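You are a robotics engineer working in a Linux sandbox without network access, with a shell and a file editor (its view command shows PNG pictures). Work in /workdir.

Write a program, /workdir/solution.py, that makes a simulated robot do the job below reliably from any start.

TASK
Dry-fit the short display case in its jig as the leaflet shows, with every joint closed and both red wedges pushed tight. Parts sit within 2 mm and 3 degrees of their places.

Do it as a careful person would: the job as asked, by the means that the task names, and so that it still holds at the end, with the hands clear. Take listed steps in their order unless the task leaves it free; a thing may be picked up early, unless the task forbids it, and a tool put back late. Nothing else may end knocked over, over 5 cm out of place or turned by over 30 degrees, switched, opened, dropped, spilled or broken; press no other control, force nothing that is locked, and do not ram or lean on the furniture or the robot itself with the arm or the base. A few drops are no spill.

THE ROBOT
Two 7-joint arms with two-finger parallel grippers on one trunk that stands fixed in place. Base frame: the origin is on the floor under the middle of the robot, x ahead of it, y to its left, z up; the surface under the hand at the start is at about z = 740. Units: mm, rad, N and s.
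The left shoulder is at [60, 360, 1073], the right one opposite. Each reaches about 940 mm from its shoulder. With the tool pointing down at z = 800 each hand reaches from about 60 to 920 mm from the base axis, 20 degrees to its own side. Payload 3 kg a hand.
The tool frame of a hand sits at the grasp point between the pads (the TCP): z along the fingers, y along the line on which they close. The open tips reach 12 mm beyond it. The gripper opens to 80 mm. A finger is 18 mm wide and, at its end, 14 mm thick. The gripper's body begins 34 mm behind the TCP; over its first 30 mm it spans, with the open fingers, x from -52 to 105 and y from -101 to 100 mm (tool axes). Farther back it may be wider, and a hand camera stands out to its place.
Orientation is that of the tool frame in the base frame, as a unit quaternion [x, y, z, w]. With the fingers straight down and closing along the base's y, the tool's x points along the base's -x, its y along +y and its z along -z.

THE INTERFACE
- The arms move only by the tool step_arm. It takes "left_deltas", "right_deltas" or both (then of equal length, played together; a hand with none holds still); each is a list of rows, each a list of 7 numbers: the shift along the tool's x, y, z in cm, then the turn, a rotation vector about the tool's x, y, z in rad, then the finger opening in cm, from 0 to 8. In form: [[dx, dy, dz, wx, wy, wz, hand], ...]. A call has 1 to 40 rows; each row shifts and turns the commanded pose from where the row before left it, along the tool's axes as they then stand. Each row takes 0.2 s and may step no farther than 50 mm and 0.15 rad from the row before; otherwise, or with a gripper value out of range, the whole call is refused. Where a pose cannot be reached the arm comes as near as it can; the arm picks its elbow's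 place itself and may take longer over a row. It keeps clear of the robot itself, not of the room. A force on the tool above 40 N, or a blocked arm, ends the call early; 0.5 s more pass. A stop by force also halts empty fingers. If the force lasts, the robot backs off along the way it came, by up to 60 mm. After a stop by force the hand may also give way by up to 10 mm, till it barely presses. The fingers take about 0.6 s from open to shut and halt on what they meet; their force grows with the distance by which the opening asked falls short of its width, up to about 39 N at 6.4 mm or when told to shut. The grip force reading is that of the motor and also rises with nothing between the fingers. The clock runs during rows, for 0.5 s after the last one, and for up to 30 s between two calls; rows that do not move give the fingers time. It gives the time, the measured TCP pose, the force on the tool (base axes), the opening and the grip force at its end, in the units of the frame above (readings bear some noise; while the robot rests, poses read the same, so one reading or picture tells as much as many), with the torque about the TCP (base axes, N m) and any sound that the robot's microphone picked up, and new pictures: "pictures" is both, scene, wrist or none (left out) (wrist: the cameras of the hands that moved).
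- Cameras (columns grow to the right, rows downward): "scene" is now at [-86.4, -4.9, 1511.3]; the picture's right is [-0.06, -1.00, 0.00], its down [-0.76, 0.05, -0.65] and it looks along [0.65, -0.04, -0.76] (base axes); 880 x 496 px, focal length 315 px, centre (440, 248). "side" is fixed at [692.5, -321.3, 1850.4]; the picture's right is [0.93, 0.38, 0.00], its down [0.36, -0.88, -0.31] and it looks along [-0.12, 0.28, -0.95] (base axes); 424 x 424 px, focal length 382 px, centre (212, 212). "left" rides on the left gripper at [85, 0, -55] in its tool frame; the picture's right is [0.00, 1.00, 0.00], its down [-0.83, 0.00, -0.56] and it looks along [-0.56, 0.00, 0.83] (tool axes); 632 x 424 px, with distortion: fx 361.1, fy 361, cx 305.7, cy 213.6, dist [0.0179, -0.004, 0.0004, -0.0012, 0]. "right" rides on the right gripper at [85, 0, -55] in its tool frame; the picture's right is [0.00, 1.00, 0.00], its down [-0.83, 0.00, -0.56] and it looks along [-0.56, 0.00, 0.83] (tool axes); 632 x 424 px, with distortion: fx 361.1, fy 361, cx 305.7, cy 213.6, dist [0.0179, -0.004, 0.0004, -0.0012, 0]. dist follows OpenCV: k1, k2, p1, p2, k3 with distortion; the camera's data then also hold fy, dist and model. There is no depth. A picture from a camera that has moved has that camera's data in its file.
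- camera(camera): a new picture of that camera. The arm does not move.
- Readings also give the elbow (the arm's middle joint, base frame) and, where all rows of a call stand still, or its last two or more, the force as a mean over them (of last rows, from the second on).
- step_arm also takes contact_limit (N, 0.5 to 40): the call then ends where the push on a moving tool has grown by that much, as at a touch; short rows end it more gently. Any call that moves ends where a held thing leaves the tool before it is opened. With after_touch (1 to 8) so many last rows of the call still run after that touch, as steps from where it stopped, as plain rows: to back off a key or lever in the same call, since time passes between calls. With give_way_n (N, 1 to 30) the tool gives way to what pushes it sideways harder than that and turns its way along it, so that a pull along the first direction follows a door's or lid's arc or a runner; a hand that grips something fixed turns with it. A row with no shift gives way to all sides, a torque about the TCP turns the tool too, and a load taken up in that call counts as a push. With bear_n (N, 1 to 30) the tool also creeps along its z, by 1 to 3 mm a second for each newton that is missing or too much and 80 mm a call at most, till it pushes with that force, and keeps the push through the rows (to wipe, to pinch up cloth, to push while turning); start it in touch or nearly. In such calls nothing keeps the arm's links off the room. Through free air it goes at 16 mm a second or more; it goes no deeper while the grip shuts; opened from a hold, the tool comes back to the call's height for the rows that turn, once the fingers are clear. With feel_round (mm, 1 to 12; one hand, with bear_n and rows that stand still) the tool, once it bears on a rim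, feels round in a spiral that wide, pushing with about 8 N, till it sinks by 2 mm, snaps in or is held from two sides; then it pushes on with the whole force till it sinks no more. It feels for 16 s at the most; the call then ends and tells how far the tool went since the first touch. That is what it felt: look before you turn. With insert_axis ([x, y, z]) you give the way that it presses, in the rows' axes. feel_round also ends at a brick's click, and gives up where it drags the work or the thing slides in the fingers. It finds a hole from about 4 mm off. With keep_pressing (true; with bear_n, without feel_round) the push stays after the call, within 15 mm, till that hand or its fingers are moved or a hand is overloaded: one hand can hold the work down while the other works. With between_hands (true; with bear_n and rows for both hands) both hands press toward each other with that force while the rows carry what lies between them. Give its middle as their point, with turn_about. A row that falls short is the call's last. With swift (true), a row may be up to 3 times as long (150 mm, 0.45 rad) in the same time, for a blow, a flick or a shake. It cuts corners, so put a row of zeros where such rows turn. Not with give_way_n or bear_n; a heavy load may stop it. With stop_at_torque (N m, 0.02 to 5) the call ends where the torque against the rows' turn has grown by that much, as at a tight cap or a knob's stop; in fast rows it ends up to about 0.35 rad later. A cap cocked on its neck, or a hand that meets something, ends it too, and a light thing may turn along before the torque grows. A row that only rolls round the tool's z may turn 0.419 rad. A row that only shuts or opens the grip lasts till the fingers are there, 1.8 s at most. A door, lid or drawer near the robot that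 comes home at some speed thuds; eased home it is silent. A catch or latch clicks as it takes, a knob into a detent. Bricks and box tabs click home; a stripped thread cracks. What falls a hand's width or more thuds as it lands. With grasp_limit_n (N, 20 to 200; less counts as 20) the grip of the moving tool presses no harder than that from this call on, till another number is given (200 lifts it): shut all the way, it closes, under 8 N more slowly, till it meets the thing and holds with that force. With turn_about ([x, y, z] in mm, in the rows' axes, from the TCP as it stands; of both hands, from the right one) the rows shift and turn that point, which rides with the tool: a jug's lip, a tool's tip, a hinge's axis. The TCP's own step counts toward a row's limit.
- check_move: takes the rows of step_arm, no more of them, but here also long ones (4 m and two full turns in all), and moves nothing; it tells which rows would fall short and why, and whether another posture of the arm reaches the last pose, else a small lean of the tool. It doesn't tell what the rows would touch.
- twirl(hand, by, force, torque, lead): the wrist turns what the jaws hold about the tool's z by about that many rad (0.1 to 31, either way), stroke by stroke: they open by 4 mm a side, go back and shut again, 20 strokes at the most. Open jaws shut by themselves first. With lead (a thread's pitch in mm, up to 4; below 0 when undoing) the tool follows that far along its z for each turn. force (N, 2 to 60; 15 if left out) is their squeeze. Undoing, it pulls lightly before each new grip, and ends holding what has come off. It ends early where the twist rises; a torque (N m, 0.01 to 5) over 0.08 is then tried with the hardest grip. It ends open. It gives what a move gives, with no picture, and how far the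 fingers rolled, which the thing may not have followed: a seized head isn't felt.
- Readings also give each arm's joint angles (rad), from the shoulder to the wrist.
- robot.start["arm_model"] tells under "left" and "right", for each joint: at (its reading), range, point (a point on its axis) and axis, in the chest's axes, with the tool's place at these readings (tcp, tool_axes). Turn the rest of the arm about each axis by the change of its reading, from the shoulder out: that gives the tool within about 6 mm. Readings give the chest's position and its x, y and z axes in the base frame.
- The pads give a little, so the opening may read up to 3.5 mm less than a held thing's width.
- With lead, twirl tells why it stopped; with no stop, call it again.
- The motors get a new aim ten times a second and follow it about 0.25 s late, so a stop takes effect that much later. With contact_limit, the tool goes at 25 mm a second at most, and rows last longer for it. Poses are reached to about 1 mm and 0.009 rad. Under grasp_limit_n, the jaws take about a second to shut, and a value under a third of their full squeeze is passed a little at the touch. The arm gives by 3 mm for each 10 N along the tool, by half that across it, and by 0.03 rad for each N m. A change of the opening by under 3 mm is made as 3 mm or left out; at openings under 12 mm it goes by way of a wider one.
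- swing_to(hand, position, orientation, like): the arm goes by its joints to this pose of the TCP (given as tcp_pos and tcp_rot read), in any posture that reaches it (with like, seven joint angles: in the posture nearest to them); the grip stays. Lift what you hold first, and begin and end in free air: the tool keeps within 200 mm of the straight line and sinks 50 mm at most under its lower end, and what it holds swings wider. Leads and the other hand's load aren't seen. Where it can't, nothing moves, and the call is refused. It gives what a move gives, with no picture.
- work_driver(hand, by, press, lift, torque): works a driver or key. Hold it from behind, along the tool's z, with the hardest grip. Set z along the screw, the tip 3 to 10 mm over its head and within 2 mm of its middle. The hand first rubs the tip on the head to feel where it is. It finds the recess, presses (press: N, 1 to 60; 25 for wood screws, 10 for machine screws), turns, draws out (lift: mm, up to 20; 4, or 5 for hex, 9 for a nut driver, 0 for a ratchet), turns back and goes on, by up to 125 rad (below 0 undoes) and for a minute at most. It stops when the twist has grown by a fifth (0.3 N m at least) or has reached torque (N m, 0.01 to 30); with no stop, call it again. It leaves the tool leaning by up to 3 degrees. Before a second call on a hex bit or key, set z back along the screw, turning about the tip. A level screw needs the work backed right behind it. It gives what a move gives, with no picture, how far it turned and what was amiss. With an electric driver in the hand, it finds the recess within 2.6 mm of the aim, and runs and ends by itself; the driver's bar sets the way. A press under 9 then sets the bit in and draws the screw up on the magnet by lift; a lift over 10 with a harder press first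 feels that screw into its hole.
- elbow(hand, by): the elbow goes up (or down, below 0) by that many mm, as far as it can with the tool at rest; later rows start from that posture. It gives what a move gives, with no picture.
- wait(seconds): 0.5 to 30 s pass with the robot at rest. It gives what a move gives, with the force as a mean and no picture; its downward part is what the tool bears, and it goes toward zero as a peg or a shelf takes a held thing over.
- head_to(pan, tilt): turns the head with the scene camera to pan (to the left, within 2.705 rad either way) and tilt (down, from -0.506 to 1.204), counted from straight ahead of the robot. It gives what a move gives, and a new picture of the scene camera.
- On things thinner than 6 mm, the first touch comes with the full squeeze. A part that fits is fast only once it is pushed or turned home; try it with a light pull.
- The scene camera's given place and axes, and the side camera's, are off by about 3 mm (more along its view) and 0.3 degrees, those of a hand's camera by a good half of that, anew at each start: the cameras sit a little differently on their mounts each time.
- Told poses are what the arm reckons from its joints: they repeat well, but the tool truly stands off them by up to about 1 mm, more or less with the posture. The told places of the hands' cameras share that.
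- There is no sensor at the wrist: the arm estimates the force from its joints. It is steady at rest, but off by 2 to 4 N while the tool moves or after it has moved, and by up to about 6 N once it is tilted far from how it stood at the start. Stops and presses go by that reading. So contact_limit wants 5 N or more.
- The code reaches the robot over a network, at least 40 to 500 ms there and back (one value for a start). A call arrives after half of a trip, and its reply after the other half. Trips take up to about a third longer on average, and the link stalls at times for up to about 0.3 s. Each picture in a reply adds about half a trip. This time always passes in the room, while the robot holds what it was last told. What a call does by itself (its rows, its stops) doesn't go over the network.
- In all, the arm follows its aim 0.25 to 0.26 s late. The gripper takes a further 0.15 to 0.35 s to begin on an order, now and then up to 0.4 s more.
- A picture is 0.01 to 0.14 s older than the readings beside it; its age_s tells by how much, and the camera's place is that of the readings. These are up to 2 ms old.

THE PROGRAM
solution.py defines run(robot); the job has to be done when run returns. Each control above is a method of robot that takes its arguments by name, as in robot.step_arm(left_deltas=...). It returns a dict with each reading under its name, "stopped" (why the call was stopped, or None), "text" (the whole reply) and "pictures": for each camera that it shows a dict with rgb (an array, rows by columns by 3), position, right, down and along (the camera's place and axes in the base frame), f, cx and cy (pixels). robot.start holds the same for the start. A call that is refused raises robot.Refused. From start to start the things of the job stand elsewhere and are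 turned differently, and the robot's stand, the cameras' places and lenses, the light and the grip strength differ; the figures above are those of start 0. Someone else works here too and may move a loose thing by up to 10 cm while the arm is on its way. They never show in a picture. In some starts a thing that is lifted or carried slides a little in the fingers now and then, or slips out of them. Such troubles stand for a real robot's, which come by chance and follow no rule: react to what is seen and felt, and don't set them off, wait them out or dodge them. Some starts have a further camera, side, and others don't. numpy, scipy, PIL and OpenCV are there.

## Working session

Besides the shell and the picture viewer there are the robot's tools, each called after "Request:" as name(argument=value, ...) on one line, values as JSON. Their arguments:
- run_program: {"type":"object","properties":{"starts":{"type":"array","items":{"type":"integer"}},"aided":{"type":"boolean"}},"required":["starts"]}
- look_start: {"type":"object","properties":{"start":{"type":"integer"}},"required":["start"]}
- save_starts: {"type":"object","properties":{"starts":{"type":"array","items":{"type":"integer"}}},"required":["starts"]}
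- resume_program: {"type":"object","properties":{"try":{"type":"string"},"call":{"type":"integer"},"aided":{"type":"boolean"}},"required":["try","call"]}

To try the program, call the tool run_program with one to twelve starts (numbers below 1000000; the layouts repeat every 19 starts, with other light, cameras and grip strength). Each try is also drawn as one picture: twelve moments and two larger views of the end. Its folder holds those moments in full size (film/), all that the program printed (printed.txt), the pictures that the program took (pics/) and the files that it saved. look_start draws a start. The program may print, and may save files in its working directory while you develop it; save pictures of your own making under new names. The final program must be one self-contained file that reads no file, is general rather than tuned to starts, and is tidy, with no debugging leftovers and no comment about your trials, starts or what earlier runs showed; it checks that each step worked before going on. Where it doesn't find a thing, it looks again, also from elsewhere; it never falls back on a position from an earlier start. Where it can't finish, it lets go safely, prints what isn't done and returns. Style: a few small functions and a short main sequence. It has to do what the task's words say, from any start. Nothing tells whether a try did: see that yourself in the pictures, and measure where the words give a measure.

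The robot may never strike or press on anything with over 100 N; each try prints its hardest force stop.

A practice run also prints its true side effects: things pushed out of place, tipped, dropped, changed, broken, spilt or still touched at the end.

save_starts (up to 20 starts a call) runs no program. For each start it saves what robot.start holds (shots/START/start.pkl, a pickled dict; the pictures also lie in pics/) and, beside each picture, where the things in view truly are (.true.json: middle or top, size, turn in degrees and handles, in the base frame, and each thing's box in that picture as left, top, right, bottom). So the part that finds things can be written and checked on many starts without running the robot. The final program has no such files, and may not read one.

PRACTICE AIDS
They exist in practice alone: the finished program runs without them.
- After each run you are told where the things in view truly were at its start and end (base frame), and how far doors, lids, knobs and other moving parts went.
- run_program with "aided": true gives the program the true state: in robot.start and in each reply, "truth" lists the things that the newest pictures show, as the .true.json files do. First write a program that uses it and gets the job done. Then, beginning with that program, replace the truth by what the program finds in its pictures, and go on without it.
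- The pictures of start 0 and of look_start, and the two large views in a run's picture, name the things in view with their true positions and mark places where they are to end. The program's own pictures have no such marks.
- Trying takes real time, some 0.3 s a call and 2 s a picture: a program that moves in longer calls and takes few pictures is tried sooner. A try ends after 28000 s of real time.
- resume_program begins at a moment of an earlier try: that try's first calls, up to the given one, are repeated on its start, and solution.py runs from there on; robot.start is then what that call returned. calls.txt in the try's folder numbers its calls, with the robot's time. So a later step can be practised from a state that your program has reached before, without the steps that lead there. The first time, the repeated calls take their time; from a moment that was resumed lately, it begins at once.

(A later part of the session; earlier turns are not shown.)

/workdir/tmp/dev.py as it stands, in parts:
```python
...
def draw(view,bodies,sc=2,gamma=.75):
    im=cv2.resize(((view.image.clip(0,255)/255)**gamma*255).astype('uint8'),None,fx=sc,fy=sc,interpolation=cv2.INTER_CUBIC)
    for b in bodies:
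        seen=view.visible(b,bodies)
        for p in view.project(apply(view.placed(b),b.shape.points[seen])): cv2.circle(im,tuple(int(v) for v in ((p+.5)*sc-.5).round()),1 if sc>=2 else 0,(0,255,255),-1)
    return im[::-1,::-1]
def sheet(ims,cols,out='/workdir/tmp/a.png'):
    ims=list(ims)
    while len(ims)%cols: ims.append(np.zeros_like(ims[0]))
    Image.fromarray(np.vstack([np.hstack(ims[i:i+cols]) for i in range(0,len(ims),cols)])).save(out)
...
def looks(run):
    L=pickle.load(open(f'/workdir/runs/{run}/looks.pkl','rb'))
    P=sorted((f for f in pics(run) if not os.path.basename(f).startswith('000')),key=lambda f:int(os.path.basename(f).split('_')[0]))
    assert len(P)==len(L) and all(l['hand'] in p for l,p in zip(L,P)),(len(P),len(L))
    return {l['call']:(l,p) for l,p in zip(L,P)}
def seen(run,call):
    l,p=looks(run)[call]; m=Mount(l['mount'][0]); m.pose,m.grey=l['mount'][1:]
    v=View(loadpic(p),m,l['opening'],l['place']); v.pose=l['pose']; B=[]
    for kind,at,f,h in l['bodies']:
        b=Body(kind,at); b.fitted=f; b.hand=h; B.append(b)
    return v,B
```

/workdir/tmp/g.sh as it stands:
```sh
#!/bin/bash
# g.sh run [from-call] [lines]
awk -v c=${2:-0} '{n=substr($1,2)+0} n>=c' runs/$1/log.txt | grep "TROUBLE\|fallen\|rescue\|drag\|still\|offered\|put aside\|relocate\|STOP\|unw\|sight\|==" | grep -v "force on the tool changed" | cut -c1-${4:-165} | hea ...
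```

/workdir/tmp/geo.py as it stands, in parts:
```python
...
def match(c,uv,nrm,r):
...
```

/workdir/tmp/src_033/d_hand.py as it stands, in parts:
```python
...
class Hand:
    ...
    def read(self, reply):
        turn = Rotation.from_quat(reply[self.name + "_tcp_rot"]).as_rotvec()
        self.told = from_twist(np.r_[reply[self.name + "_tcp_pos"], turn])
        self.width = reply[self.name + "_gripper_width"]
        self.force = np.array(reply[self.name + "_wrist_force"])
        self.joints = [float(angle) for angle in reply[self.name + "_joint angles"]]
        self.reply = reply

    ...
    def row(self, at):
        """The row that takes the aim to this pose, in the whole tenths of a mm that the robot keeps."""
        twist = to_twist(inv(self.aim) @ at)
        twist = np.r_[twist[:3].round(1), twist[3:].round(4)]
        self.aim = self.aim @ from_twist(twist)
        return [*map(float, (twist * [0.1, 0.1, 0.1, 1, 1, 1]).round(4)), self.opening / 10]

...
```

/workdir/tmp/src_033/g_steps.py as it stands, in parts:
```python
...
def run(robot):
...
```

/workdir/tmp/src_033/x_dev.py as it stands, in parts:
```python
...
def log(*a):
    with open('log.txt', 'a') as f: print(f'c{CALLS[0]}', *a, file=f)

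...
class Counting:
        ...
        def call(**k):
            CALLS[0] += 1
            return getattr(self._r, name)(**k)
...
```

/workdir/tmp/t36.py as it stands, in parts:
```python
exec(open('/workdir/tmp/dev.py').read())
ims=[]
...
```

Request:
run_program(starts=[68,69,70,71,72,73,74,75,76,77,78,79])

```text
start 68: the program ran to its end; ended at 1945 s after 818 calls; force stops 0; side effects: none; picture: runs/033_start68/film.png
truly, at the start (base frame, mm): grooved cherry side middle [830.0, -115.0, 766.0], turned -97.0 degrees; grooved cherry side middle [765.0, 83.0, 766.0], turned 91.0 degrees; cherry end piece middle [505.0, 284.0, 766.0], turned 92.0 degrees; red wedge middle [742.0, -181.0, 752.0], turned -73.0 degrees; cherry end piece middle [544.0, -180.0, 766.0], turned -96.0 degrees; red wedge middle [694.0, -332.0, 752.0], turned 19.0 degrees; walnut back board middle [586.0, 514.0, 759.0], turned -79.0 degrees; walnut back board middle [601.0, 438.0, 759.0], turned -79.0 degrees; walnut back board middle [616.0, 361.0, 759.0], turned -79.0 degrees; walnut back board middle [758.0, 548.0, 759.0], turned -79.0 degrees; walnut back board middle [773.0, 471.0, 759.0], turned -79.0 degrees; walnut back board middle [788.0, 395.0, 759.0], turned -79.0 degrees; short maple divider middle [537.0, -265.0, 769.0], turned -82.0 degrees; short maple divider middle [542.0, -294.0, 769.0], turned -82.0 degrees; short maple divider middle [546.0, -324.0, 769.0], turned -82.0 degrees; short maple divider middle [550.0, -354.0, 769.0], turned -82.0 degrees
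truly, at the end (base frame, mm): grooved cherry side middle [662.0, 61.0, 778.0], turned -90.0 degrees; grooved cherry side middle [518.0, 61.0, 778.0], turned 90.0 degrees; cherry end piece middle [590.0, 213.0, 778.0], turned 90.0 degrees; red wedge middle [489.0, 175.0, 764.0], turned -90.0 degrees; cherry end piece middle [590.0, -91.0, 778.0], turned -90.0 degrees; red wedge middle [489.0, -24.0, 764.0], turned -90.0 degrees; walnut back board middle [590.0, 37.0, 761.0], turned -90.0 degrees; walnut back board middle [590.0, 133.0, 761.0], turned -90.0 degrees; walnut back board middle [590.0, 181.0, 761.0], turned -90.0 degrees; walnut back board middle [590.0, -58.0, 761.0], turned -90.0 degrees; walnut back board middle [590.0, -10.0, 761.0], turned -90.0 degrees; walnut back board middle [590.0, 85.0, 761.0], turned -90.0 degrees; short maple divider middle [591.0, 169.0, 784.0], turned -90.0 degrees; short maple divider middle [590.0, 133.0, 784.0], turned -90.0 degrees; short maple divider middle [591.0, 97.0, 784.0], turned -90.0 degrees; short maple divider middle [591.0, 61.0, 784.0], turned -90.0 degrees
Trouble: dropped on purpose.
Trouble: dropped on purpose.
Trouble: dropped on purpose.
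Trouble: dropped on purpose.
Trouble: a part slipped out of the right hand.

start 69: the program ran to its end; ended at 2154 s after 823 calls; force stops 0; side effects: none; picture: runs/033_start69/film.png
truly, at the start (base frame, mm): grooved cherry side middle [786.0, 100.0, 766.0], turned 81.0 degrees; grooved cherry side middle [856.0, 367.0, 766.0], turned -91.0 degrees; cherry end piece middle [624.0, 346.0, 766.0], turned 89.0 degrees; red wedge middle [825.0, -158.0, 752.0], turned -14.0 degrees; cherry end piece middle [853.0, -269.0, 766.0], turned -139.0 degrees; red wedge middle [526.0, -252.0, 752.0], turned -149.0 degrees; walnut back board middle [569.0, 571.0, 759.0], turned -93.0 degrees; walnut back board middle [565.0, 493.0, 759.0], turned -93.0 degrees; walnut back board middle [561.0, 415.0, 759.0], turned -93.0 degrees; walnut back board middle [744.0, 563.0, 759.0], turned -93.0 degrees; walnut back board middle [740.0, 485.0, 759.0], turned -93.0 degrees; walnut back board middle [736.0, 407.0, 759.0], turned -93.0 degrees; short maple divider middle [667.0, -123.0, 769.0], turned -90.0 degrees; short maple divider middle [667.0, -153.0, 769.0], turned -90.0 degrees; short maple divider middle [667.0, -183.0, 769.0], turned -90.0 degrees; short maple divider middle [667.0, -213.0, 769.0], turned -90.0 degrees
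truly, at the end (base frame, mm): grooved cherry side middle [568.0, 110.0, 778.0], turned 90.0 degrees; grooved cherry side middle [712.0, 110.0, 778.0], turned -90.0 degrees; cherry end piece middle [640.0, 262.0, 778.0], turned 90.0 degrees; red wedge middle [539.0, 25.0, 764.0], turned -90.0 degrees; cherry end piece middle [640.0, -42.0, 778.0], turned -90.0 degrees; red wedge middle [539.0, 225.0, 764.0], turned -90.0 degrees; walnut back board middle [640.0, 39.0, 761.0], turned -90.0 degrees; walnut back board middle [640.0, 134.0, 761.0], turned -90.0 degrees; walnut back board middle [640.0, 230.0, 761.0], turned -90.0 degrees; walnut back board middle [640.0, -9.0, 761.0], turned -90.0 degrees; walnut back board middle [640.0, 87.0, 761.0], turned -90.0 degrees; walnut back board middle [640.0, 182.0, 761.0], turned -90.0 degrees; short maple divider middle [641.0, 218.0, 784.0], turned -90.0 degrees; short maple divider middle [640.0, 182.0, 784.0], turned 90.0 degrees; short maple divider middle [641.0, 147.0, 784.0], turned -90.0 degrees; short maple divider middle [641.0, 110.0, 784.0], turned -90.0 degrees
Trouble: dropped on purpose.
Trouble: dropped on purpose.
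Trouble: a divider does not go into its housings.
Trouble: a part slipped out of the left hand.

start 70: the program ran to its end; ended at 2105 s after 882 calls; force stops 0; side effects: none; picture: runs/033_start70/film.png
truly, at the start (base frame, mm): grooved cherry side middle [729.0, -58.0, 766.0], turned -93.0 degrees; grooved cherry side middle [777.0, 35.0, 766.0], turned 90.0 degrees; cherry end piece middle [525.0, 300.0, 766.0], turned 85.0 degrees; red wedge middle [832.0, -253.0, 752.0], turned 110.0 degrees; cherry end piece middle [804.0, -363.0, 766.0], turned -85.0 degrees; red wedge middle [701.0, -489.0, 752.0], turned 0.0 degrees; walnut back board middle [591.0, 562.0, 759.0], turned -96.0 degrees; walnut back board middle [583.0, 485.0, 759.0], turned -96.0 degrees; walnut back board middle [576.0, 407.0, 759.0], turned -96.0 degrees; walnut back board middle [765.0, 545.0, 759.0], turned -96.0 degrees; walnut back board middle [758.0, 468.0, 759.0], turned -96.0 degrees; walnut back board middle [750.0, 390.0, 759.0], turned -96.0 degrees; short maple divider middle [526.0, -273.0, 769.0], turned -76.0 degrees; short maple divider middle [534.0, -302.0, 769.0], turned -76.0 degrees; short maple divider middle [541.0, -332.0, 769.0], turned -76.0 degrees; short maple divider middle [548.0, -361.0, 769.0], turned -76.0 degrees
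truly, at the end (base frame, mm): grooved cherry side middle [662.0, 61.0, 778.0], turned -90.0 degrees; grooved cherry side middle [518.0, 61.0, 778.0], turned 90.0 degrees; cherry end piece middle [590.0, 213.0, 778.0], turned 90.0 degrees; red wedge middle [489.0, -24.0, 764.0], turned -90.0 degrees; cherry end piece middle [590.0, -91.0, 778.0], turned -90.0 degrees; red wedge middle [489.0, 175.0, 764.0], turned -90.0 degrees; walnut back board middle [590.0, -11.0, 761.0], turned -90.0 degrees; walnut back board middle [590.0, 85.0, 761.0], turned -90.0 degrees; walnut back board middle [590.0, 180.0, 761.0], turned -90.0 degrees; walnut back board middle [590.0, -58.0, 761.0], turned -90.0 degrees; walnut back board middle [590.0, 37.0, 761.0], turned -90.0 degrees; walnut back board middle [590.0, 133.0, 761.0], turned -90.0 degrees; short maple divider middle [591.0, 169.0, 784.0], turned -90.0 degrees; short maple divider middle [591.0, 133.0, 784.0], turned -90.0 degrees; short maple divider middle [591.0, 97.0, 784.0], turned -90.0 degrees; short maple divider middle [591.0, 61.0, 784.0], turned -90.0 degrees
Trouble: dropped on purpose.
Trouble: dropped on purpose.
Trouble: a wedge is not tight.
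Trouble: dropped on purpose.
Trouble: dropped on purpose.

start 71: the program ran to its end; ended at 1477 s after 653 calls; force stops 0; side effects: none; picture: runs/033_start71/film.png
truly, at the start (base frame, mm): grooved cherry side middle [726.0, 78.0, 766.0], turned -90.0 degrees; grooved cherry side middle [773.0, 47.0, 766.0], turned -93.0 degrees; cherry end piece middle [731.0, 287.0, 766.0], turned 86.0 degrees; red wedge middle [723.0, -193.0, 752.0], turned 22.0 degrees; cherry end piece middle [690.0, -457.0, 766.0], turned 14.0 degrees; red wedge middle [839.0, -234.0, 752.0], turned -98.0 degrees; walnut back board middle [585.0, 547.0, 759.0], turned -95.0 degrees; walnut back board middle [578.0, 469.0, 759.0], turned -95.0 degrees; walnut back board middle [571.0, 391.0, 759.0], turned -95.0 degrees; walnut back board middle [760.0, 531.0, 759.0], turned -95.0 degrees; walnut back board middle [753.0, 453.0, 759.0], turned -95.0 degrees; walnut back board middle [745.0, 375.0, 759.0], turned -95.0 degrees; short maple divider middle [518.0, -280.0, 769.0], turned -75.0 degrees; short maple divider middle [526.0, -309.0, 769.0], turned -75.0 degrees; short maple divider middle [534.0, -338.0, 769.0], turned -75.0 degrees; short maple divider middle [541.0, -367.0, 769.0], turned -75.0 degrees
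truly, at the end (base frame, mm): grooved cherry side middle [662.0, 60.0, 778.0], turned -90.0 degrees; grooved cherry side middle [518.0, 60.0, 778.0], turned 90.0 degrees; cherry end piece middle [590.0, 212.0, 778.0], turned 90.0 degrees; red wedge middle [489.0, 174.0, 764.0], turned -90.0 degrees; cherry end piece middle [590.0, -92.0, 778.0], turned -90.0 degrees; red wedge middle [489.0, -25.0, 764.0], turned -90.0 degrees; walnut back board middle [590.0, -10.0, 761.0], turned -90.0 degrees; walnut back board middle [590.0, 85.0, 761.0], turned -90.0 degrees; walnut back board middle [590.0, 180.0, 761.0], turned -90.0 degrees; walnut back board middle [590.0, -58.0, 761.0], turned -90.0 degrees; walnut back board middle [590.0, 37.0, 761.0], turned -90.0 degrees; walnut back board middle [590.0, 133.0, 761.0], turned -90.0 degrees; short maple divider middle [590.0, 169.0, 784.0], turned -90.0 degrees; short maple divider middle [591.0, 133.0, 784.0], turned -90.0 degrees; short maple divider middle [591.0, 97.0, 784.0], turned -90.0 degrees; short maple divider middle [591.0, 61.0, 784.0], turned -90.0 degrees
Trouble: dropped on purpose.
Trouble: dropped on purpose.

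start 72: the program ran to its end; ended at 2550 s after 1036 calls; force stops 0; side effects: none; picture: runs/033_start72/film.png
truly, at the start (base frame, mm): grooved cherry side middle [429.0, -33.0, 766.0], turned -92.0 degrees; grooved cherry side middle [784.0, -13.0, 766.0], turned 93.0 degrees; cherry end piece middle [617.0, 334.0, 766.0], turned 94.0 degrees; red wedge middle [740.0, -237.0, 752.0], turned 136.0 degrees; cherry end piece middle [556.0, -137.0, 766.0], turned -85.0 degrees; red wedge middle [713.0, -366.0, 752.0], turned -87.0 degrees; walnut back board middle [572.0, 616.0, 759.0], turned -105.0 degrees; walnut back board middle [553.0, 541.0, 759.0], turned -105.0 degrees; walnut back board middle [533.0, 465.0, 759.0], turned -105.0 degrees; walnut back board middle [742.0, 572.0, 759.0], turned -105.0 degrees; walnut back board middle [722.0, 497.0, 759.0], turned -105.0 degrees; walnut back board middle [702.0, 421.0, 759.0], turned -105.0 degrees; short maple divider middle [546.0, -184.0, 769.0], turned -87.0 degrees; short maple divider middle [547.0, -214.0, 769.0], turned -87.0 degrees; short maple divider middle [549.0, -244.0, 769.0], turned -87.0 degrees; short maple divider middle [550.0, -274.0, 769.0], turned -87.0 degrees
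truly, at the end (base frame, mm): grooved cherry side middle [662.0, 111.0, 778.0], turned -90.0 degrees; grooved cherry side middle [518.0, 111.0, 778.0], turned 90.0 degrees; cherry end piece middle [590.0, 263.0, 778.0], turned 90.0 degrees; red wedge middle [489.0, 26.0, 764.0], turned -90.0 degrees; cherry end piece middle [590.0, -41.0, 778.0], turned -90.0 degrees; red wedge middle [489.0, 225.0, 764.0], turned -90.0 degrees; walnut back board middle [591.0, -8.0, 761.0], turned -90.0 degrees; walnut back board middle [591.0, 87.0, 761.0], turned -90.0 degrees; walnut back board middle [591.0, 183.0, 761.0], turned -90.0 degrees; walnut back board middle [591.0, 40.0, 761.0], turned -90.0 degrees; walnut back board middle [591.0, 135.0, 761.0], turned -90.0 degrees; walnut back board middle [591.0, 231.0, 761.0], turned -90.0 degrees; short maple divider middle [591.0, 219.0, 784.0], turned -90.0 degrees; short maple divider middle [591.0, 183.0, 784.0], turned 90.0 degrees; short maple divider middle [590.0, 147.0, 784.0], turned -90.0 degrees; short maple divider middle [590.0, 111.0, 784.0], turned -90.0 degrees
Trouble: dropped on purpose.
Trouble: dropped on purpose.
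Trouble: dropped on purpose.
Trouble: a part slipped out of the right hand.
Trouble: dropped on purpose.
Trouble: dropped on purpose.
Trouble: the right arm stopped on its way: out of reach.

start 73: the program ran to its end; ended at 6967 s after 1860 calls; force stops 0; side effects: none; picture: runs/033_start73/film.png
truly, at the start (base frame, mm): grooved cherry side middle [685.0, 178.0, 766.0], turned -85.0 degrees; grooved cherry side middle [758.0, 151.0, 766.0], turned 89.0 degrees; cherry end piece middle [480.0, 384.0, 766.0], turned 89.0 degrees; red wedge middle [676.0, -222.0, 752.0], turned 162.0 degrees; cherry end piece middle [491.0, -59.0, 766.0], turned -89.0 degrees; red wedge middle [665.0, -105.0, 752.0], turned 175.0 degrees; walnut back board middle [528.0, 609.0, 759.0], turned -90.0 degrees; walnut back board middle [528.0, 531.0, 759.0], turned -90.0 degrees; walnut back board middle [529.0, 453.0, 759.0], turned -90.0 degrees; walnut back board middle [703.0, 610.0, 759.0], turned -90.0 degrees; walnut back board middle [703.0, 532.0, 759.0], turned -90.0 degrees; walnut back board middle [704.0, 454.0, 759.0], turned -90.0 degrees; short maple divider middle [498.0, -164.0, 769.0], turned -105.0 degrees; short maple divider middle [491.0, -193.0, 769.0], turned -105.0 degrees; short maple divider middle [483.0, -222.0, 769.0], turned -105.0 degrees; short maple divider middle [475.0, -251.0, 769.0], turned -105.0 degrees
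truly, at the end (base frame, mm): grooved cherry side middle [612.0, 161.0, 778.0], turned -90.0 degrees; grooved cherry side middle [468.0, 161.0, 778.0], turned 90.0 degrees; cherry end piece middle [540.0, 313.0, 778.0], turned 90.0 degrees; red wedge middle [440.0, 79.0, 764.0], turned -90.0 degrees; cherry end piece middle [540.0, 9.0, 778.0], turned -90.0 degrees; red wedge middle [439.0, 275.0, 764.0], turned -90.0 degrees; walnut back board middle [540.0, 90.0, 761.0], turned -90.0 degrees; walnut back board middle [540.0, 185.0, 761.0], turned -90.0 degrees; walnut back board middle [540.0, 280.0, 761.0], turned -90.0 degrees; walnut back board middle [540.0, 42.0, 761.0], turned 90.0 degrees; walnut back board middle [540.0, 138.0, 761.0], turned -90.0 degrees; walnut back board middle [540.0, 233.0, 761.0], turned -90.0 degrees; short maple divider middle [488.0, -151.0, 764.0], turned 79.0 degrees; short maple divider middle [491.0, -193.0, 769.0], turned -105.0 degrees; short maple divider middle [483.0, -222.0, 769.0], turned -105.0 degrees; short maple divider middle [475.0, -251.0, 769.0], turned -105.0 degrees
Trouble: dropped on purpose.
Trouble: dropped on purpose.
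Trouble: dropped on purpose.
Trouble: dropped on purpose.
Trouble: no divider can be brought to its place.
Trouble: no divider can be brought to its place.
Trouble: no divider can be brought to its place.
Trouble: no divider can be brought to its place.
Not done: the dividers

start 74: the program ran to its end; ended at 1889 s after 786 calls; force stops 0; side effects: none; picture: runs/033_start74/film.png
truly, at the start (base frame, mm): grooved cherry side middle [779.0, -10.0, 766.0], turned -95.0 degrees; grooved cherry side middle [829.0, -4.0, 766.0], turned 89.0 degrees; cherry end piece middle [741.0, 238.0, 766.0], turned -98.0 degrees; red wedge middle [828.0, -276.0, 752.0], turned -106.0 degrees; cherry end piece middle [617.0, -228.0, 766.0], turned -89.0 degrees; red wedge middle [748.0, -303.0, 752.0], turned -77.0 degrees; walnut back board middle [555.0, 474.0, 759.0], turned -79.0 degrees; walnut back board middle [571.0, 398.0, 759.0], turned -79.0 degrees; walnut back board middle [586.0, 321.0, 759.0], turned -79.0 degrees; walnut back board middle [727.0, 509.0, 759.0], turned -79.0 degrees; walnut back board middle [742.0, 432.0, 759.0], turned -79.0 degrees; walnut back board middle [758.0, 356.0, 759.0], turned -79.0 degrees; short maple divider middle [587.0, -274.0, 769.0], turned -92.0 degrees; short maple divider middle [587.0, -304.0, 769.0], turned -92.0 degrees; short maple divider middle [586.0, -334.0, 769.0], turned -92.0 degrees; short maple divider middle [585.0, -364.0, 769.0], turned -92.0 degrees
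truly, at the end (base frame, mm): grooved cherry side middle [712.0, 11.0, 778.0], turned -90.0 degrees; grooved cherry side middle [568.0, 11.0, 778.0], turned 90.0 degrees; cherry end piece middle [640.0, -141.0, 778.0], turned -90.0 degrees; red wedge middle [539.0, -75.0, 764.0], turned -90.0 degrees; cherry end piece middle [640.0, 163.0, 778.0], turned 90.0 degrees; red wedge middle [539.0, 125.0, 764.0], turned -90.0 degrees; walnut back board middle [640.0, -60.0, 761.0], turned -90.0 degrees; walnut back board middle [640.0, 35.0, 761.0], turned -90.0 degrees; walnut back board middle [640.0, 130.0, 761.0], turned -90.0 degrees; walnut back board middle [640.0, -108.0, 761.0], turned 90.0 degrees; walnut back board middle [640.0, -13.0, 761.0], turned -90.0 degrees; walnut back board middle [640.0, 83.0, 761.0], turned -90.0 degrees; short maple divider middle [641.0, 119.0, 784.0], turned -90.0 degrees; short maple divider middle [641.0, 83.0, 784.0], turned -90.0 degrees; short maple divider middle [641.0, 47.0, 784.0], turned -90.0 degrees; short maple divider middle [641.0, 11.0, 784.0], turned -90.0 degrees
Trouble: dropped on purpose.
Trouble: dropped on purpose.
Trouble: dropped on purpose.
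Trouble: dropped on purpose.

start 75: the program ran to its end; ended at 2051 s after 810 calls; force stops 0; side effects: none; picture: runs/033_start75/film.png
truly, at the start (base frame, mm): grooved cherry side middle [674.0, 161.0, 766.0], turned -98.0 degrees; grooved cherry side middle [734.0, 69.0, 766.0], turned 91.0 degrees; cherry end piece middle [534.0, 337.0, 766.0], turned 94.0 degrees; red wedge middle [770.0, -212.0, 752.0], turned 2.0 degrees; cherry end piece middle [563.0, -112.0, 766.0], turned -95.0 degrees; red wedge middle [545.0, -462.0, 752.0], turned 84.0 degrees; walnut back board middle [479.0, 609.0, 759.0], turned -92.0 degrees; walnut back board middle [476.0, 531.0, 759.0], turned -92.0 degrees; walnut back board middle [473.0, 453.0, 759.0], turned -92.0 degrees; walnut back board middle [653.0, 603.0, 759.0], turned -92.0 degrees; walnut back board middle [651.0, 525.0, 759.0], turned -92.0 degrees; walnut back board middle [648.0, 447.0, 759.0], turned -92.0 degrees; short maple divider middle [603.0, -186.0, 769.0], turned -79.0 degrees; short maple divider middle [608.0, -215.0, 769.0], turned -79.0 degrees; short maple divider middle [614.0, -245.0, 769.0], turned -79.0 degrees; short maple divider middle [619.0, -274.0, 769.0], turned -79.0 degrees
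truly, at the end (base frame, mm): grooved cherry side middle [612.0, 111.0, 778.0], turned -90.0 degrees; grooved cherry side middle [468.0, 111.0, 778.0], turned 90.0 degrees; cherry end piece middle [540.0, 263.0, 778.0], turned 90.0 degrees; red wedge middle [439.0, 225.0, 764.0], turned -90.0 degrees; cherry end piece middle [540.0, -41.0, 778.0], turned -90.0 degrees; red wedge middle [439.0, 25.0, 764.0], turned -90.0 degrees; walnut back board middle [540.0, 40.0, 761.0], turned -90.0 degrees; walnut back board middle [540.0, 135.0, 761.0], turned -90.0 degrees; walnut back board middle [541.0, 231.0, 761.0], turned -90.0 degrees; walnut back board middle [540.0, -8.0, 761.0], turned -90.0 degrees; walnut back board middle [540.0, 87.0, 761.0], turned -90.0 degrees; walnut back board middle [540.0, 183.0, 761.0], turned -90.0 degrees; short maple divider middle [540.0, 219.0, 784.0], turned -90.0 degrees; short maple divider middle [541.0, 183.0, 784.0], turned -90.0 degrees; short maple divider middle [540.0, 147.0, 784.0], turned -90.0 degrees; short maple divider middle [540.0, 111.0, 784.0], turned -90.0 degrees
Trouble: dropped on purpose.
Trouble: dropped on purpose.
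Trouble: dropped on purpose.
Trouble: the fingers met something on their way to the wedge.
Trouble: dropped on purpose.

start 76: the program ran to its end; ended at 2517 s after 938 calls; force stops 0; side effects: none; picture: runs/033_start76/film.png
truly, at the start (base frame, mm): grooved cherry side middle [683.0, 10.0, 766.0], turned -90.0 degrees; grooved cherry side middle [730.0, 99.0, 766.0], turned 91.0 degrees; cherry end piece middle [494.0, 235.0, 766.0], turned 88.0 degrees; red wedge middle [684.0, -254.0, 752.0], turned 79.0 degrees; cherry end piece middle [521.0, -242.0, 766.0], turned -95.0 degrees; red wedge middle [743.0, -370.0, 752.0], turned 157.0 degrees; walnut back board middle [552.0, 496.0, 759.0], turned -98.0 degrees; walnut back board middle [541.0, 419.0, 759.0], turned -98.0 degrees; walnut back board middle [530.0, 342.0, 759.0], turned -98.0 degrees; walnut back board middle [725.0, 472.0, 759.0], turned -98.0 degrees; walnut back board middle [714.0, 395.0, 759.0], turned -98.0 degrees; walnut back board middle [703.0, 317.0, 759.0], turned -98.0 degrees; short maple divider middle [520.0, -304.0, 769.0], turned -99.0 degrees; short maple divider middle [516.0, -334.0, 769.0], turned -99.0 degrees; short maple divider middle [511.0, -364.0, 769.0], turned -99.0 degrees; short maple divider middle [507.0, -393.0, 769.0], turned -99.0 degrees
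truly, at the end (base frame, mm): grooved cherry side middle [612.0, 10.0, 778.0], turned -90.0 degrees; grooved cherry side middle [468.0, 10.0, 778.0], turned 90.0 degrees; cherry end piece middle [540.0, 162.0, 778.0], turned 90.0 degrees; red wedge middle [439.0, -74.0, 764.0], turned -90.0 degrees; cherry end piece middle [540.0, -142.0, 778.0], turned -90.0 degrees; red wedge middle [439.0, 125.0, 764.0], turned -90.0 degrees; walnut back board middle [540.0, -60.0, 761.0], turned -90.0 degrees; walnut back board middle [540.0, 35.0, 761.0], turned -90.0 degrees; walnut back board middle [541.0, 130.0, 761.0], turned -90.0 degrees; walnut back board middle [540.0, -108.0, 761.0], turned -90.0 degrees; walnut back board middle [540.0, -13.0, 761.0], turned -90.0 degrees; walnut back board middle [540.0, 83.0, 761.0], turned -90.0 degrees; short maple divider middle [541.0, 118.0, 784.0], turned -90.0 degrees; short maple divider middle [541.0, 82.0, 784.0], turned -90.0 degrees; short maple divider middle [541.0, 47.0, 784.0], turned -90.0 degrees; short maple divider middle [541.0, 10.0, 784.0], turned 90.0 degrees
Trouble: dropped on purpose.
Trouble: dropped on purpose.
Trouble: a part slipped out of the left hand.
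Trouble: dropped on purpose.
Trouble: dropped on purpose.
Trouble: dropped on purpose.
Trouble: dropped on purpose.

start 77: the program ran to its end; ended at 1996 s after 768 calls; force stops 0; side effects: none; picture: runs/033_start77/film.png
truly, at the start (base frame, mm): grooved cherry side middle [695.0, 129.0, 766.0], turned -81.0 degrees; grooved cherry side middle [735.0, -268.0, 766.0], turned -84.0 degrees; cherry end piece middle [515.0, 284.0, 766.0], turned 95.0 degrees; red wedge middle [389.0, -248.0, 752.0], turned 90.0 degrees; cherry end piece middle [466.0, -155.0, 766.0], turned -89.0 degrees; red wedge middle [619.0, -307.0, 752.0], turned 100.0 degrees; walnut back board middle [513.0, 540.0, 759.0], turned -97.0 degrees; walnut back board middle [504.0, 463.0, 759.0], turned -97.0 degrees; walnut back board middle [495.0, 385.0, 759.0], turned -97.0 degrees; walnut back board middle [687.0, 520.0, 759.0], turned -97.0 degrees; walnut back board middle [678.0, 443.0, 759.0], turned -97.0 degrees; walnut back board middle [669.0, 365.0, 759.0], turned -97.0 degrees; short maple divider middle [508.0, -213.0, 769.0], turned -91.0 degrees; short maple divider middle [507.0, -243.0, 769.0], turned -91.0 degrees; short maple divider middle [507.0, -273.0, 769.0], turned -91.0 degrees; short maple divider middle [507.0, -303.0, 769.0], turned -91.0 degrees
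truly, at the end (base frame, mm): grooved cherry side middle [612.0, 61.0, 778.0], turned -90.0 degrees; grooved cherry side middle [468.0, 61.0, 778.0], turned 90.0 degrees; cherry end piece middle [540.0, 213.0, 778.0], turned 90.0 degrees; red wedge middle [439.0, -25.0, 764.0], turned -90.0 degrees; cherry end piece middle [540.0, -91.0, 778.0], turned -90.0 degrees; red wedge middle [439.0, 175.0, 764.0], turned -90.0 degrees; walnut back board middle [541.0, -10.0, 761.0], turned -90.0 degrees; walnut back board middle [541.0, 85.0, 761.0], turned -90.0 degrees; walnut back board middle [541.0, 181.0, 761.0], turned -90.0 degrees; walnut back board middle [541.0, -58.0, 761.0], turned -89.0 degrees; walnut back board middle [541.0, 38.0, 761.0], turned -90.0 degrees; walnut back board middle [541.0, 133.0, 761.0], turned -90.0 degrees; short maple divider middle [541.0, 168.0, 784.0], turned 90.0 degrees; short maple divider middle [541.0, 132.0, 784.0], turned 90.0 degrees; short maple divider middle [541.0, 97.0, 784.0], turned -90.0 degrees; short maple divider middle [541.0, -11.0, 784.0], turned -90.0 degrees
Trouble: dropped on purpose.
Trouble: dropped on purpose.
Trouble: dropped on purpose.
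Trouble: dropped on purpose.

start 78: the program ran to its end; ended at 2218 s after 853 calls; force stops 0; side effects: none; picture: runs/033_start78/film.png
truly, at the start (base frame, mm): grooved cherry side middle [792.0, 79.0, 766.0], turned -89.0 degrees; grooved cherry side middle [841.0, 48.0, 766.0], turned 92.0 degrees; cherry end piece middle [703.0, 310.0, 766.0], turned 74.0 degrees; red wedge middle [911.0, -172.0, 752.0], turned -53.0 degrees; cherry end piece middle [645.0, -189.0, 766.0], turned -87.0 degrees; red wedge middle [719.0, -397.0, 752.0], turned 123.0 degrees; walnut back board middle [584.0, 552.0, 759.0], turned -92.0 degrees; walnut back board middle [582.0, 474.0, 759.0], turned -92.0 degrees; walnut back board middle [579.0, 396.0, 759.0], turned -92.0 degrees; walnut back board middle [759.0, 546.0, 759.0], turned -92.0 degrees; walnut back board middle [757.0, 468.0, 759.0], turned -92.0 degrees; walnut back board middle [754.0, 390.0, 759.0], turned -92.0 degrees; short maple divider middle [537.0, -233.0, 769.0], turned -91.0 degrees; short maple divider middle [536.0, -263.0, 769.0], turned -91.0 degrees; short maple divider middle [536.0, -293.0, 769.0], turned -91.0 degrees; short maple divider middle [535.0, -323.0, 769.0], turned -91.0 degrees
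truly, at the end (base frame, mm): grooved cherry side middle [712.0, 61.0, 778.0], turned -90.0 degrees; grooved cherry side middle [568.0, 61.0, 778.0], turned 90.0 degrees; cherry end piece middle [640.0, 213.0, 778.0], turned 90.0 degrees; red wedge middle [539.0, -26.0, 764.0], turned -90.0 degrees; cherry end piece middle [640.0, -91.0, 778.0], turned -90.0 degrees; red wedge middle [539.0, 174.0, 764.0], turned -90.0 degrees; walnut back board middle [640.0, -10.0, 761.0], turned -90.0 degrees; walnut back board middle [640.0, 86.0, 761.0], turned -90.0 degrees; walnut back board middle [640.0, 181.0, 761.0], turned -90.0 degrees; walnut back board middle [640.0, -58.0, 761.0], turned -90.0 degrees; walnut back board middle [640.0, 38.0, 761.0], turned -90.0 degrees; walnut back board middle [640.0, 133.0, 761.0], turned -90.0 degrees; short maple divider middle [641.0, 169.0, 784.0], turned -90.0 degrees; short maple divider middle [641.0, 133.0, 784.0], turned -90.0 degrees; short maple divider middle [641.0, 97.0, 784.0], turned -90.0 degrees; short maple divider middle [641.0, 61.0, 784.0], turned -90.0 degrees
Trouble: dropped on purpose.
Trouble: a part slipped out of the left hand.
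Trouble: dropped on purpose.
Trouble: dropped on purpose.
Trouble: the divider can be neither gripped nor drawn out.
Trouble: the divider can be neither gripped nor drawn out.
Trouble: the divider can be neither gripped nor drawn out.
Trouble: the divider can be neither gripped nor drawn out.
Not done: the dividers

start 79: the program ran to its end; ended at 1483 s after 647 calls; force stops 0; side effects: none; picture: runs/033_start79/film.png
truly, at the start (base frame, mm): grooved cherry side middle [676.0, 81.0, 766.0], turned 98.0 degrees; grooved cherry side middle [759.0, 163.0, 766.0], turned 96.0 degrees; cherry end piece middle [601.0, 347.0, 766.0], turned -114.0 degrees; red wedge middle [765.0, -160.0, 752.0], turned -29.0 degrees; cherry end piece middle [509.0, -118.0, 766.0], turned -85.0 degrees; red wedge middle [678.0, -279.0, 752.0], turned 33.0 degrees; walnut back board middle [493.0, 597.0, 759.0], turned -82.0 degrees; walnut back board middle [503.0, 519.0, 759.0], turned -82.0 degrees; walnut back board middle [514.0, 442.0, 759.0], turned -82.0 degrees; walnut back board middle [666.0, 620.0, 759.0], turned -82.0 degrees; walnut back board middle [677.0, 543.0, 759.0], turned -82.0 degrees; walnut back board middle [687.0, 466.0, 759.0], turned -82.0 degrees; short maple divider middle [521.0, -176.0, 769.0], turned -80.0 degrees; short maple divider middle [526.0, -206.0, 769.0], turned -80.0 degrees; short maple divider middle [531.0, -236.0, 769.0], turned -80.0 degrees; short maple divider middle [536.0, -265.0, 769.0], turned -80.0 degrees
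truly, at the end (base frame, mm): grooved cherry side middle [468.0, 111.0, 778.0], turned 90.0 degrees; grooved cherry side middle [612.0, 111.0, 778.0], turned -90.0 degrees; cherry end piece middle [540.0, -41.0, 778.0], turned -90.0 degrees; red wedge middle [439.0, 225.0, 764.0], turned -90.0 degrees; cherry end piece middle [540.0, 263.0, 778.0], turned 90.0 degrees; red wedge middle [439.0, 25.0, 764.0], turned -90.0 degrees; walnut back board middle [540.0, 40.0, 761.0], turned -90.0 degrees; walnut back board middle [540.0, 135.0, 761.0], turned -90.0 degrees; walnut back board middle [541.0, 230.0, 761.0], turned -90.0 degrees; walnut back board middle [540.0, -8.0, 761.0], turned -90.0 degrees; walnut back board middle [540.0, 88.0, 761.0], turned -90.0 degrees; walnut back board middle [540.0, 183.0, 761.0], turned -90.0 degrees; short maple divider middle [541.0, 219.0, 784.0], turned 90.0 degrees; short maple divider middle [541.0, 182.0, 784.0], turned 90.0 degrees; short maple divider middle [540.0, 147.0, 784.0], turned 90.0 degrees; short maple divider middle [540.0, 111.0, 784.0], turned -90.0 degrees
Trouble: dropped on purpose.
Trouble: dropped on purpose.
```

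```bash
cd /workdir; for s in 73 78; do echo "--- $s"; c=$(grep "dropped on purpose" runs/033_start$s/log.txt | tail -1 | cut -d' ' -f1 | tr -d c); tmp/g.sh 033_start$s $c 24 175 | grep -v unw; done; grep "push wedge\|measured wedge" runs/033_start73/log.txt | tail -8 | cut -c1-140
```

```text
--- 73
c594 TROUBLE dropped on purpose [('divider', '(501.73,-131.85,816.43 yaw -14.25 tilt 0.25,0.01)', 10.5)]
c621   still there? divider False (501.73,-131.85,816.43 yaw -14.25 tilt 0.25,0.01) 0.22 9.8
c638   fallen divider (497.78,-173.80,763.79 yaw -14.29 tilt 0.00,-57.30) 0.9
c644 == 11 the wedges t = 1811.9
c651 == 12 the dividers t = 1828.3
c651 drag divider right False 17 (497.78,-173.80,763.57 yaw -14.29 tilt 0.00,-57.30) [-38.82   9.63   0.  ] (602.98,-179.38,773.07 yaw -13.93 tilt 0.00,0.00)
c654   dragged [-38.78  10.68  -0.17] [ 0.6 -2.2 -2.1]
c667   still there? divider False (464.82,-164.72,763.57 yaw -14.29 tilt 0.00,-57.30) 0.93 19.1
c684   fallen divider (483.07,-170.19,763.90 yaw -80.52 tilt 0.10,-57.30) 0.95
c684 drag divider left False 17 (483.07,-170.19,763.57 yaw -80.52 tilt 0.00,-57.30) [-23.31   5.72   0.  ] (588.28,-175.54,773.07 yaw -13.80 tilt 0.00,0.00)
c688   dragged [-22.38   6.24  -0.17] [ 0.3 -2.7 -1.8]
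c707   still there? divider False (466.28,-165.51,763.57 yaw -80.52 tilt 0.00,-57.30) 0.9 17.3
c725   fallen divider (483.15,-170.04,763.77 yaw -35.17 tilt 0.13,-57.29) 0.93
c725 drag divider left False 17 (483.15,-170.04,763.57 yaw -35.17 tilt 0.00,-57.30) [-23.31   5.72   0.  ] (588.36,-175.37,773.07 yaw -13.79 tilt 0.00,0.00)
c729   dragged [-22.86   5.27   0.63] [-0.6 -0.8  0.7]
c747   still there? divider False (466.00,-166.09,763.57 yaw -35.17 tilt 0.00,-57.30) 0.9 17.5
c760   fallen divider (482.91,-170.16,763.46 yaw -19.26 tilt 0.13,-57.28) 0.91
c760 drag divider left False 17 (482.91,-170.17,763.57 yaw -19.26 tilt 0.00,-57.30) [-23.31   5.73   0.  ] (588.12,-175.53,773.07 yaw -13.81 tilt 0.00,0.00)
c764   dragged [-22.02   6.03   0.63] [-0.1 -2.2  0.3]
c778   still there? divider False (466.39,-165.65,763.57 yaw -19.26 tilt 0.00,-57.30) 0.91 17.6
c790   fallen divider (483.27,-170.29,763.92 yaw -25.58 tilt 0.07,-57.29) 0.89
c790 drag divider left False 17 (483.27,-170.30,763.57 yaw -25.58 tilt 0.00,-57.30) [-23.31   5.71   0.  ] (588.49,-175.58,773.07 yaw -13.77 tilt 0.00,0.00)
c794   dragged [-22.49   5.98   0.23] [-0.6 -2.7 -0.7]
c809   still there? divider False (466.41,-165.81,763.57 yaw -25.58 tilt 0.00,-57.30) 0.9 17.6
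--- 78
c667 TROUBLE dropped on purpose [('divider', '(640.80,-47.83,817.43 yaw 0.11 tilt 0.11,0.11)', 11.0)]
c694   still there? divider False (640.80,-47.83,817.43 yaw 0.11 tilt 0.11,0.11) 0.21 5.3
c706   fallen divider (632.10,-34.99,788.80 yaw -70.51 tilt -17.76,54.22) 0.73
c710 == 17 the dividers t = 1785.9
c716 == 18 the dividers t = 1807.7
c716 TROUBLE the divider can be neither gripped nor drawn out []
c743   still there? divider False (632.10,-34.99,788.37 yaw -70.51 tilt -17.76,54.22) 0.59 0.4
c755   fallen divider (632.29,-35.02,789.24 yaw 93.40 tilt 17.47,-54.57) 0.78
c759   still there? divider True (633.38,-10.88,768.12 yaw 0.12 tilt -0.02,-0.32) 0.87 2.4
c759 == 17 the dividers t = 1930.3
c765 == 18 the dividers t = 1953.1
c765 TROUBLE the divider can be neither gripped nor drawn out []
c792   still there? divider False (632.29,-35.02,788.10 yaw 93.40 tilt 17.47,-54.57) 0.81 2.0
c796 == 17 the dividers t = 2023.5
c802 == 18 the dividers t = 2046.0
c802 TROUBLE the divider can be neither gripped nor drawn out []
c829   still there? divider False (632.01,-34.77,787.95 yaw 93.63 tilt 17.35,-54.60) 0.76 2.7
c841   fallen divider (633.96,-74.87,788.94 yaw -90.05 tilt 17.52,54.55) 0.79
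c845   still there? divider True (633.35,-10.84,766.93 yaw 0.15 tilt -0.02,-0.43) 0.83 2.1
c845 == 17 the dividers t = 2176.7
c851 == 18 the dividers t = 2202.1
c851 TROUBLE the divider can be neither gripped nor drawn out []
c965   push wedge 1 False -83.0 -> -81.84 of -74 [-0.8 -4.5 -1. ] right
c967   measured wedge (-100.07,-82.64,-1.44 yaw -90.13 tilt 0.28,0.39) 0.95
c1273   measured wedge (-99.91,-82.65,-1.30 yaw -89.94 tilt 0.19,0.46) 0.98
c1276   push wedge 1 True -82.65 -> -80.52 of -74 [ -3.4 -18.2   3.3] right
c1278   measured wedge (-100.12,-82.02,-1.45 yaw -90.07 tilt 0.25,0.53) 0.98
c1583   measured wedge (-99.83,-82.01,-1.37 yaw -90.08 tilt 0.23,0.60) 0.95
c1586   push wedge 1 True -82.01 -> -80.15 of -74 [ -2.  -16.6   2.1] right
c1588   measured wedge (-99.82,-81.49,-1.47 yaw -90.05 tilt 0.27,0.67) 0.97
```

```bash
cd /workdir; cat > tmp/v.py <<'E'
# v.py run:call[:n] ... -> sheet of the looks at/after that call, with (M=+) all bodies drawn
exec(open('/workdir/tmp/dev.py').read())
ims=[]
for a in sys.argv[1:]:
    run,c,*n=a.split(':'); C=[q for q in looks(run) if q>=int(c)][:int(n[0]) if n else 1]
    for q in C:
        v,B=seen(run,q); im=np.ascontiguousarray(draw(v,B if os.environ.get('M') else [],1)); cv2.putText(im,f'{run[4:]} {q}',(5,20),0,.6,(255,255,0),2); ims.append(im)
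sheet(ims,2 if len(ims)<=4 else 3)
E
python - <<'E'
exec(open('/workdir/tmp/dev.py').read())
print([q for q in looks('033_start73') if 620<q<690]); print([q for q in looks('033_start78') if 690<q<720])
E
python tmp/v.py 033_start73:626:3 033_start78:696:3
```

```text
[621, 623, 626, 629, 632, 635, 638, 641, 644, 646, 651, 657, 659, 661, 663, 665, 667, 669, 672, 675, 678, 681, 684]
[692, 694, 696, 698, 700, 702, 704, 706, 708, 710, 712, 714]
```

View /workdir/tmp/a.png

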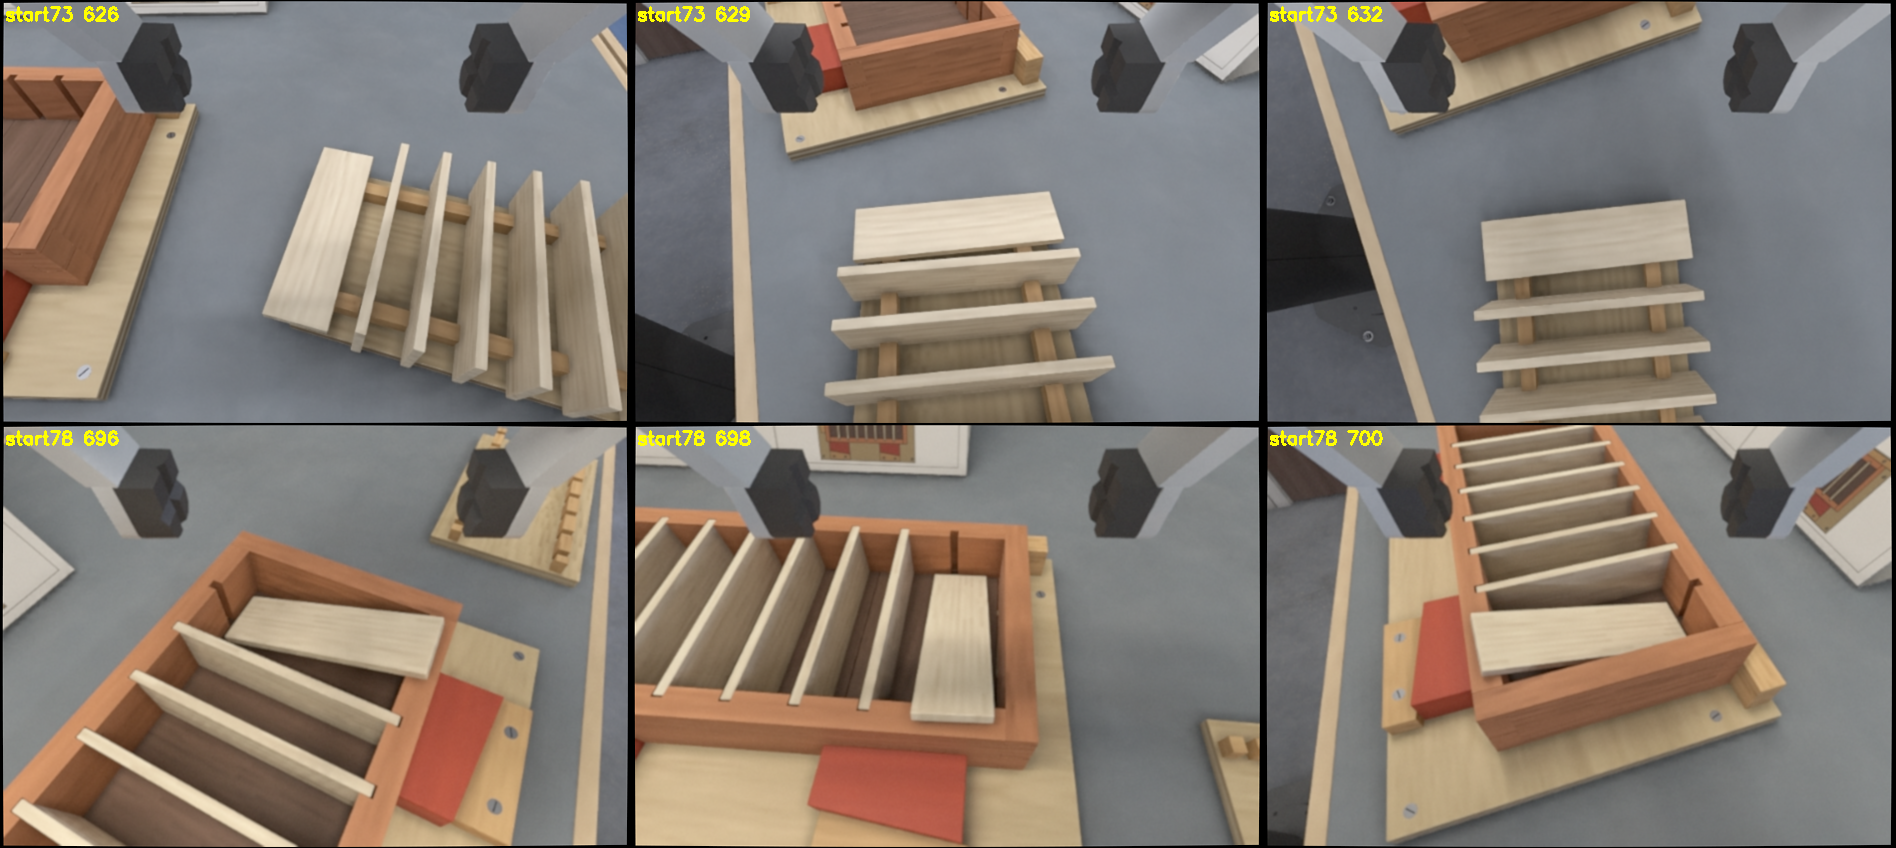

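```bash
cd /workdir; cat > tmp/t34.py <<'E'
import glob,re,collections,numpy as np
for f in sorted(glob.glob('runs/02[3-8]_*/log.txt')+glob.glob('runs/033_*/log.txt')):
    T=open(f).read().split('\n'); jig=None
    for i,l in enumerate(T):
        m=re.search(r'calibrated \d+ \(([-\d.]+),([-\d.]+)',l)
        if m: jig=np.float64(m.groups())
        m=re.match(r'c(\d+) sight (\w+) .*?\) \(([-\d.]+),([-\d.]+)',l)
        if m: c0,kind,at=int(m[1]),m[2],np.float64(m.groups()[2:])
        if 'slipped out' in l:
            m=re.search(r"'\(([-\d.]+),([-\d.]+),([-\d.]+)",l); row=re.search(r'row (\d+)',T[i-1])
            if m: p=np.float64(m.groups()); print(f[5:16],kind,'call+',int(l.split()[0][1:])-c0,'row',row and row[1],'from pick',round(np.hypot(*(p[:2]-at))),'in jig',(p[:2]-jig).round(),round(p[2]))
E
python tmp/t34.py
```

```text
Traceback (most recent call last):
  File "/workdir/tmp/t34.py", line 11, in <module>
    if m: p=np.float64(m.groups()); print(f[5:16],kind,'call+',int(l.split()[0][1:])-c0,'row',row and row[1],'from pick',round(np.hypot(*(p[:2]-at))),'in jig',(p[:2]-jig).round(),round(p[2]))
                                                                                                                                                                ~~~~~^~~~
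TypeError: unsupported operand type(s) for -: 'float' and 'NoneType'
```

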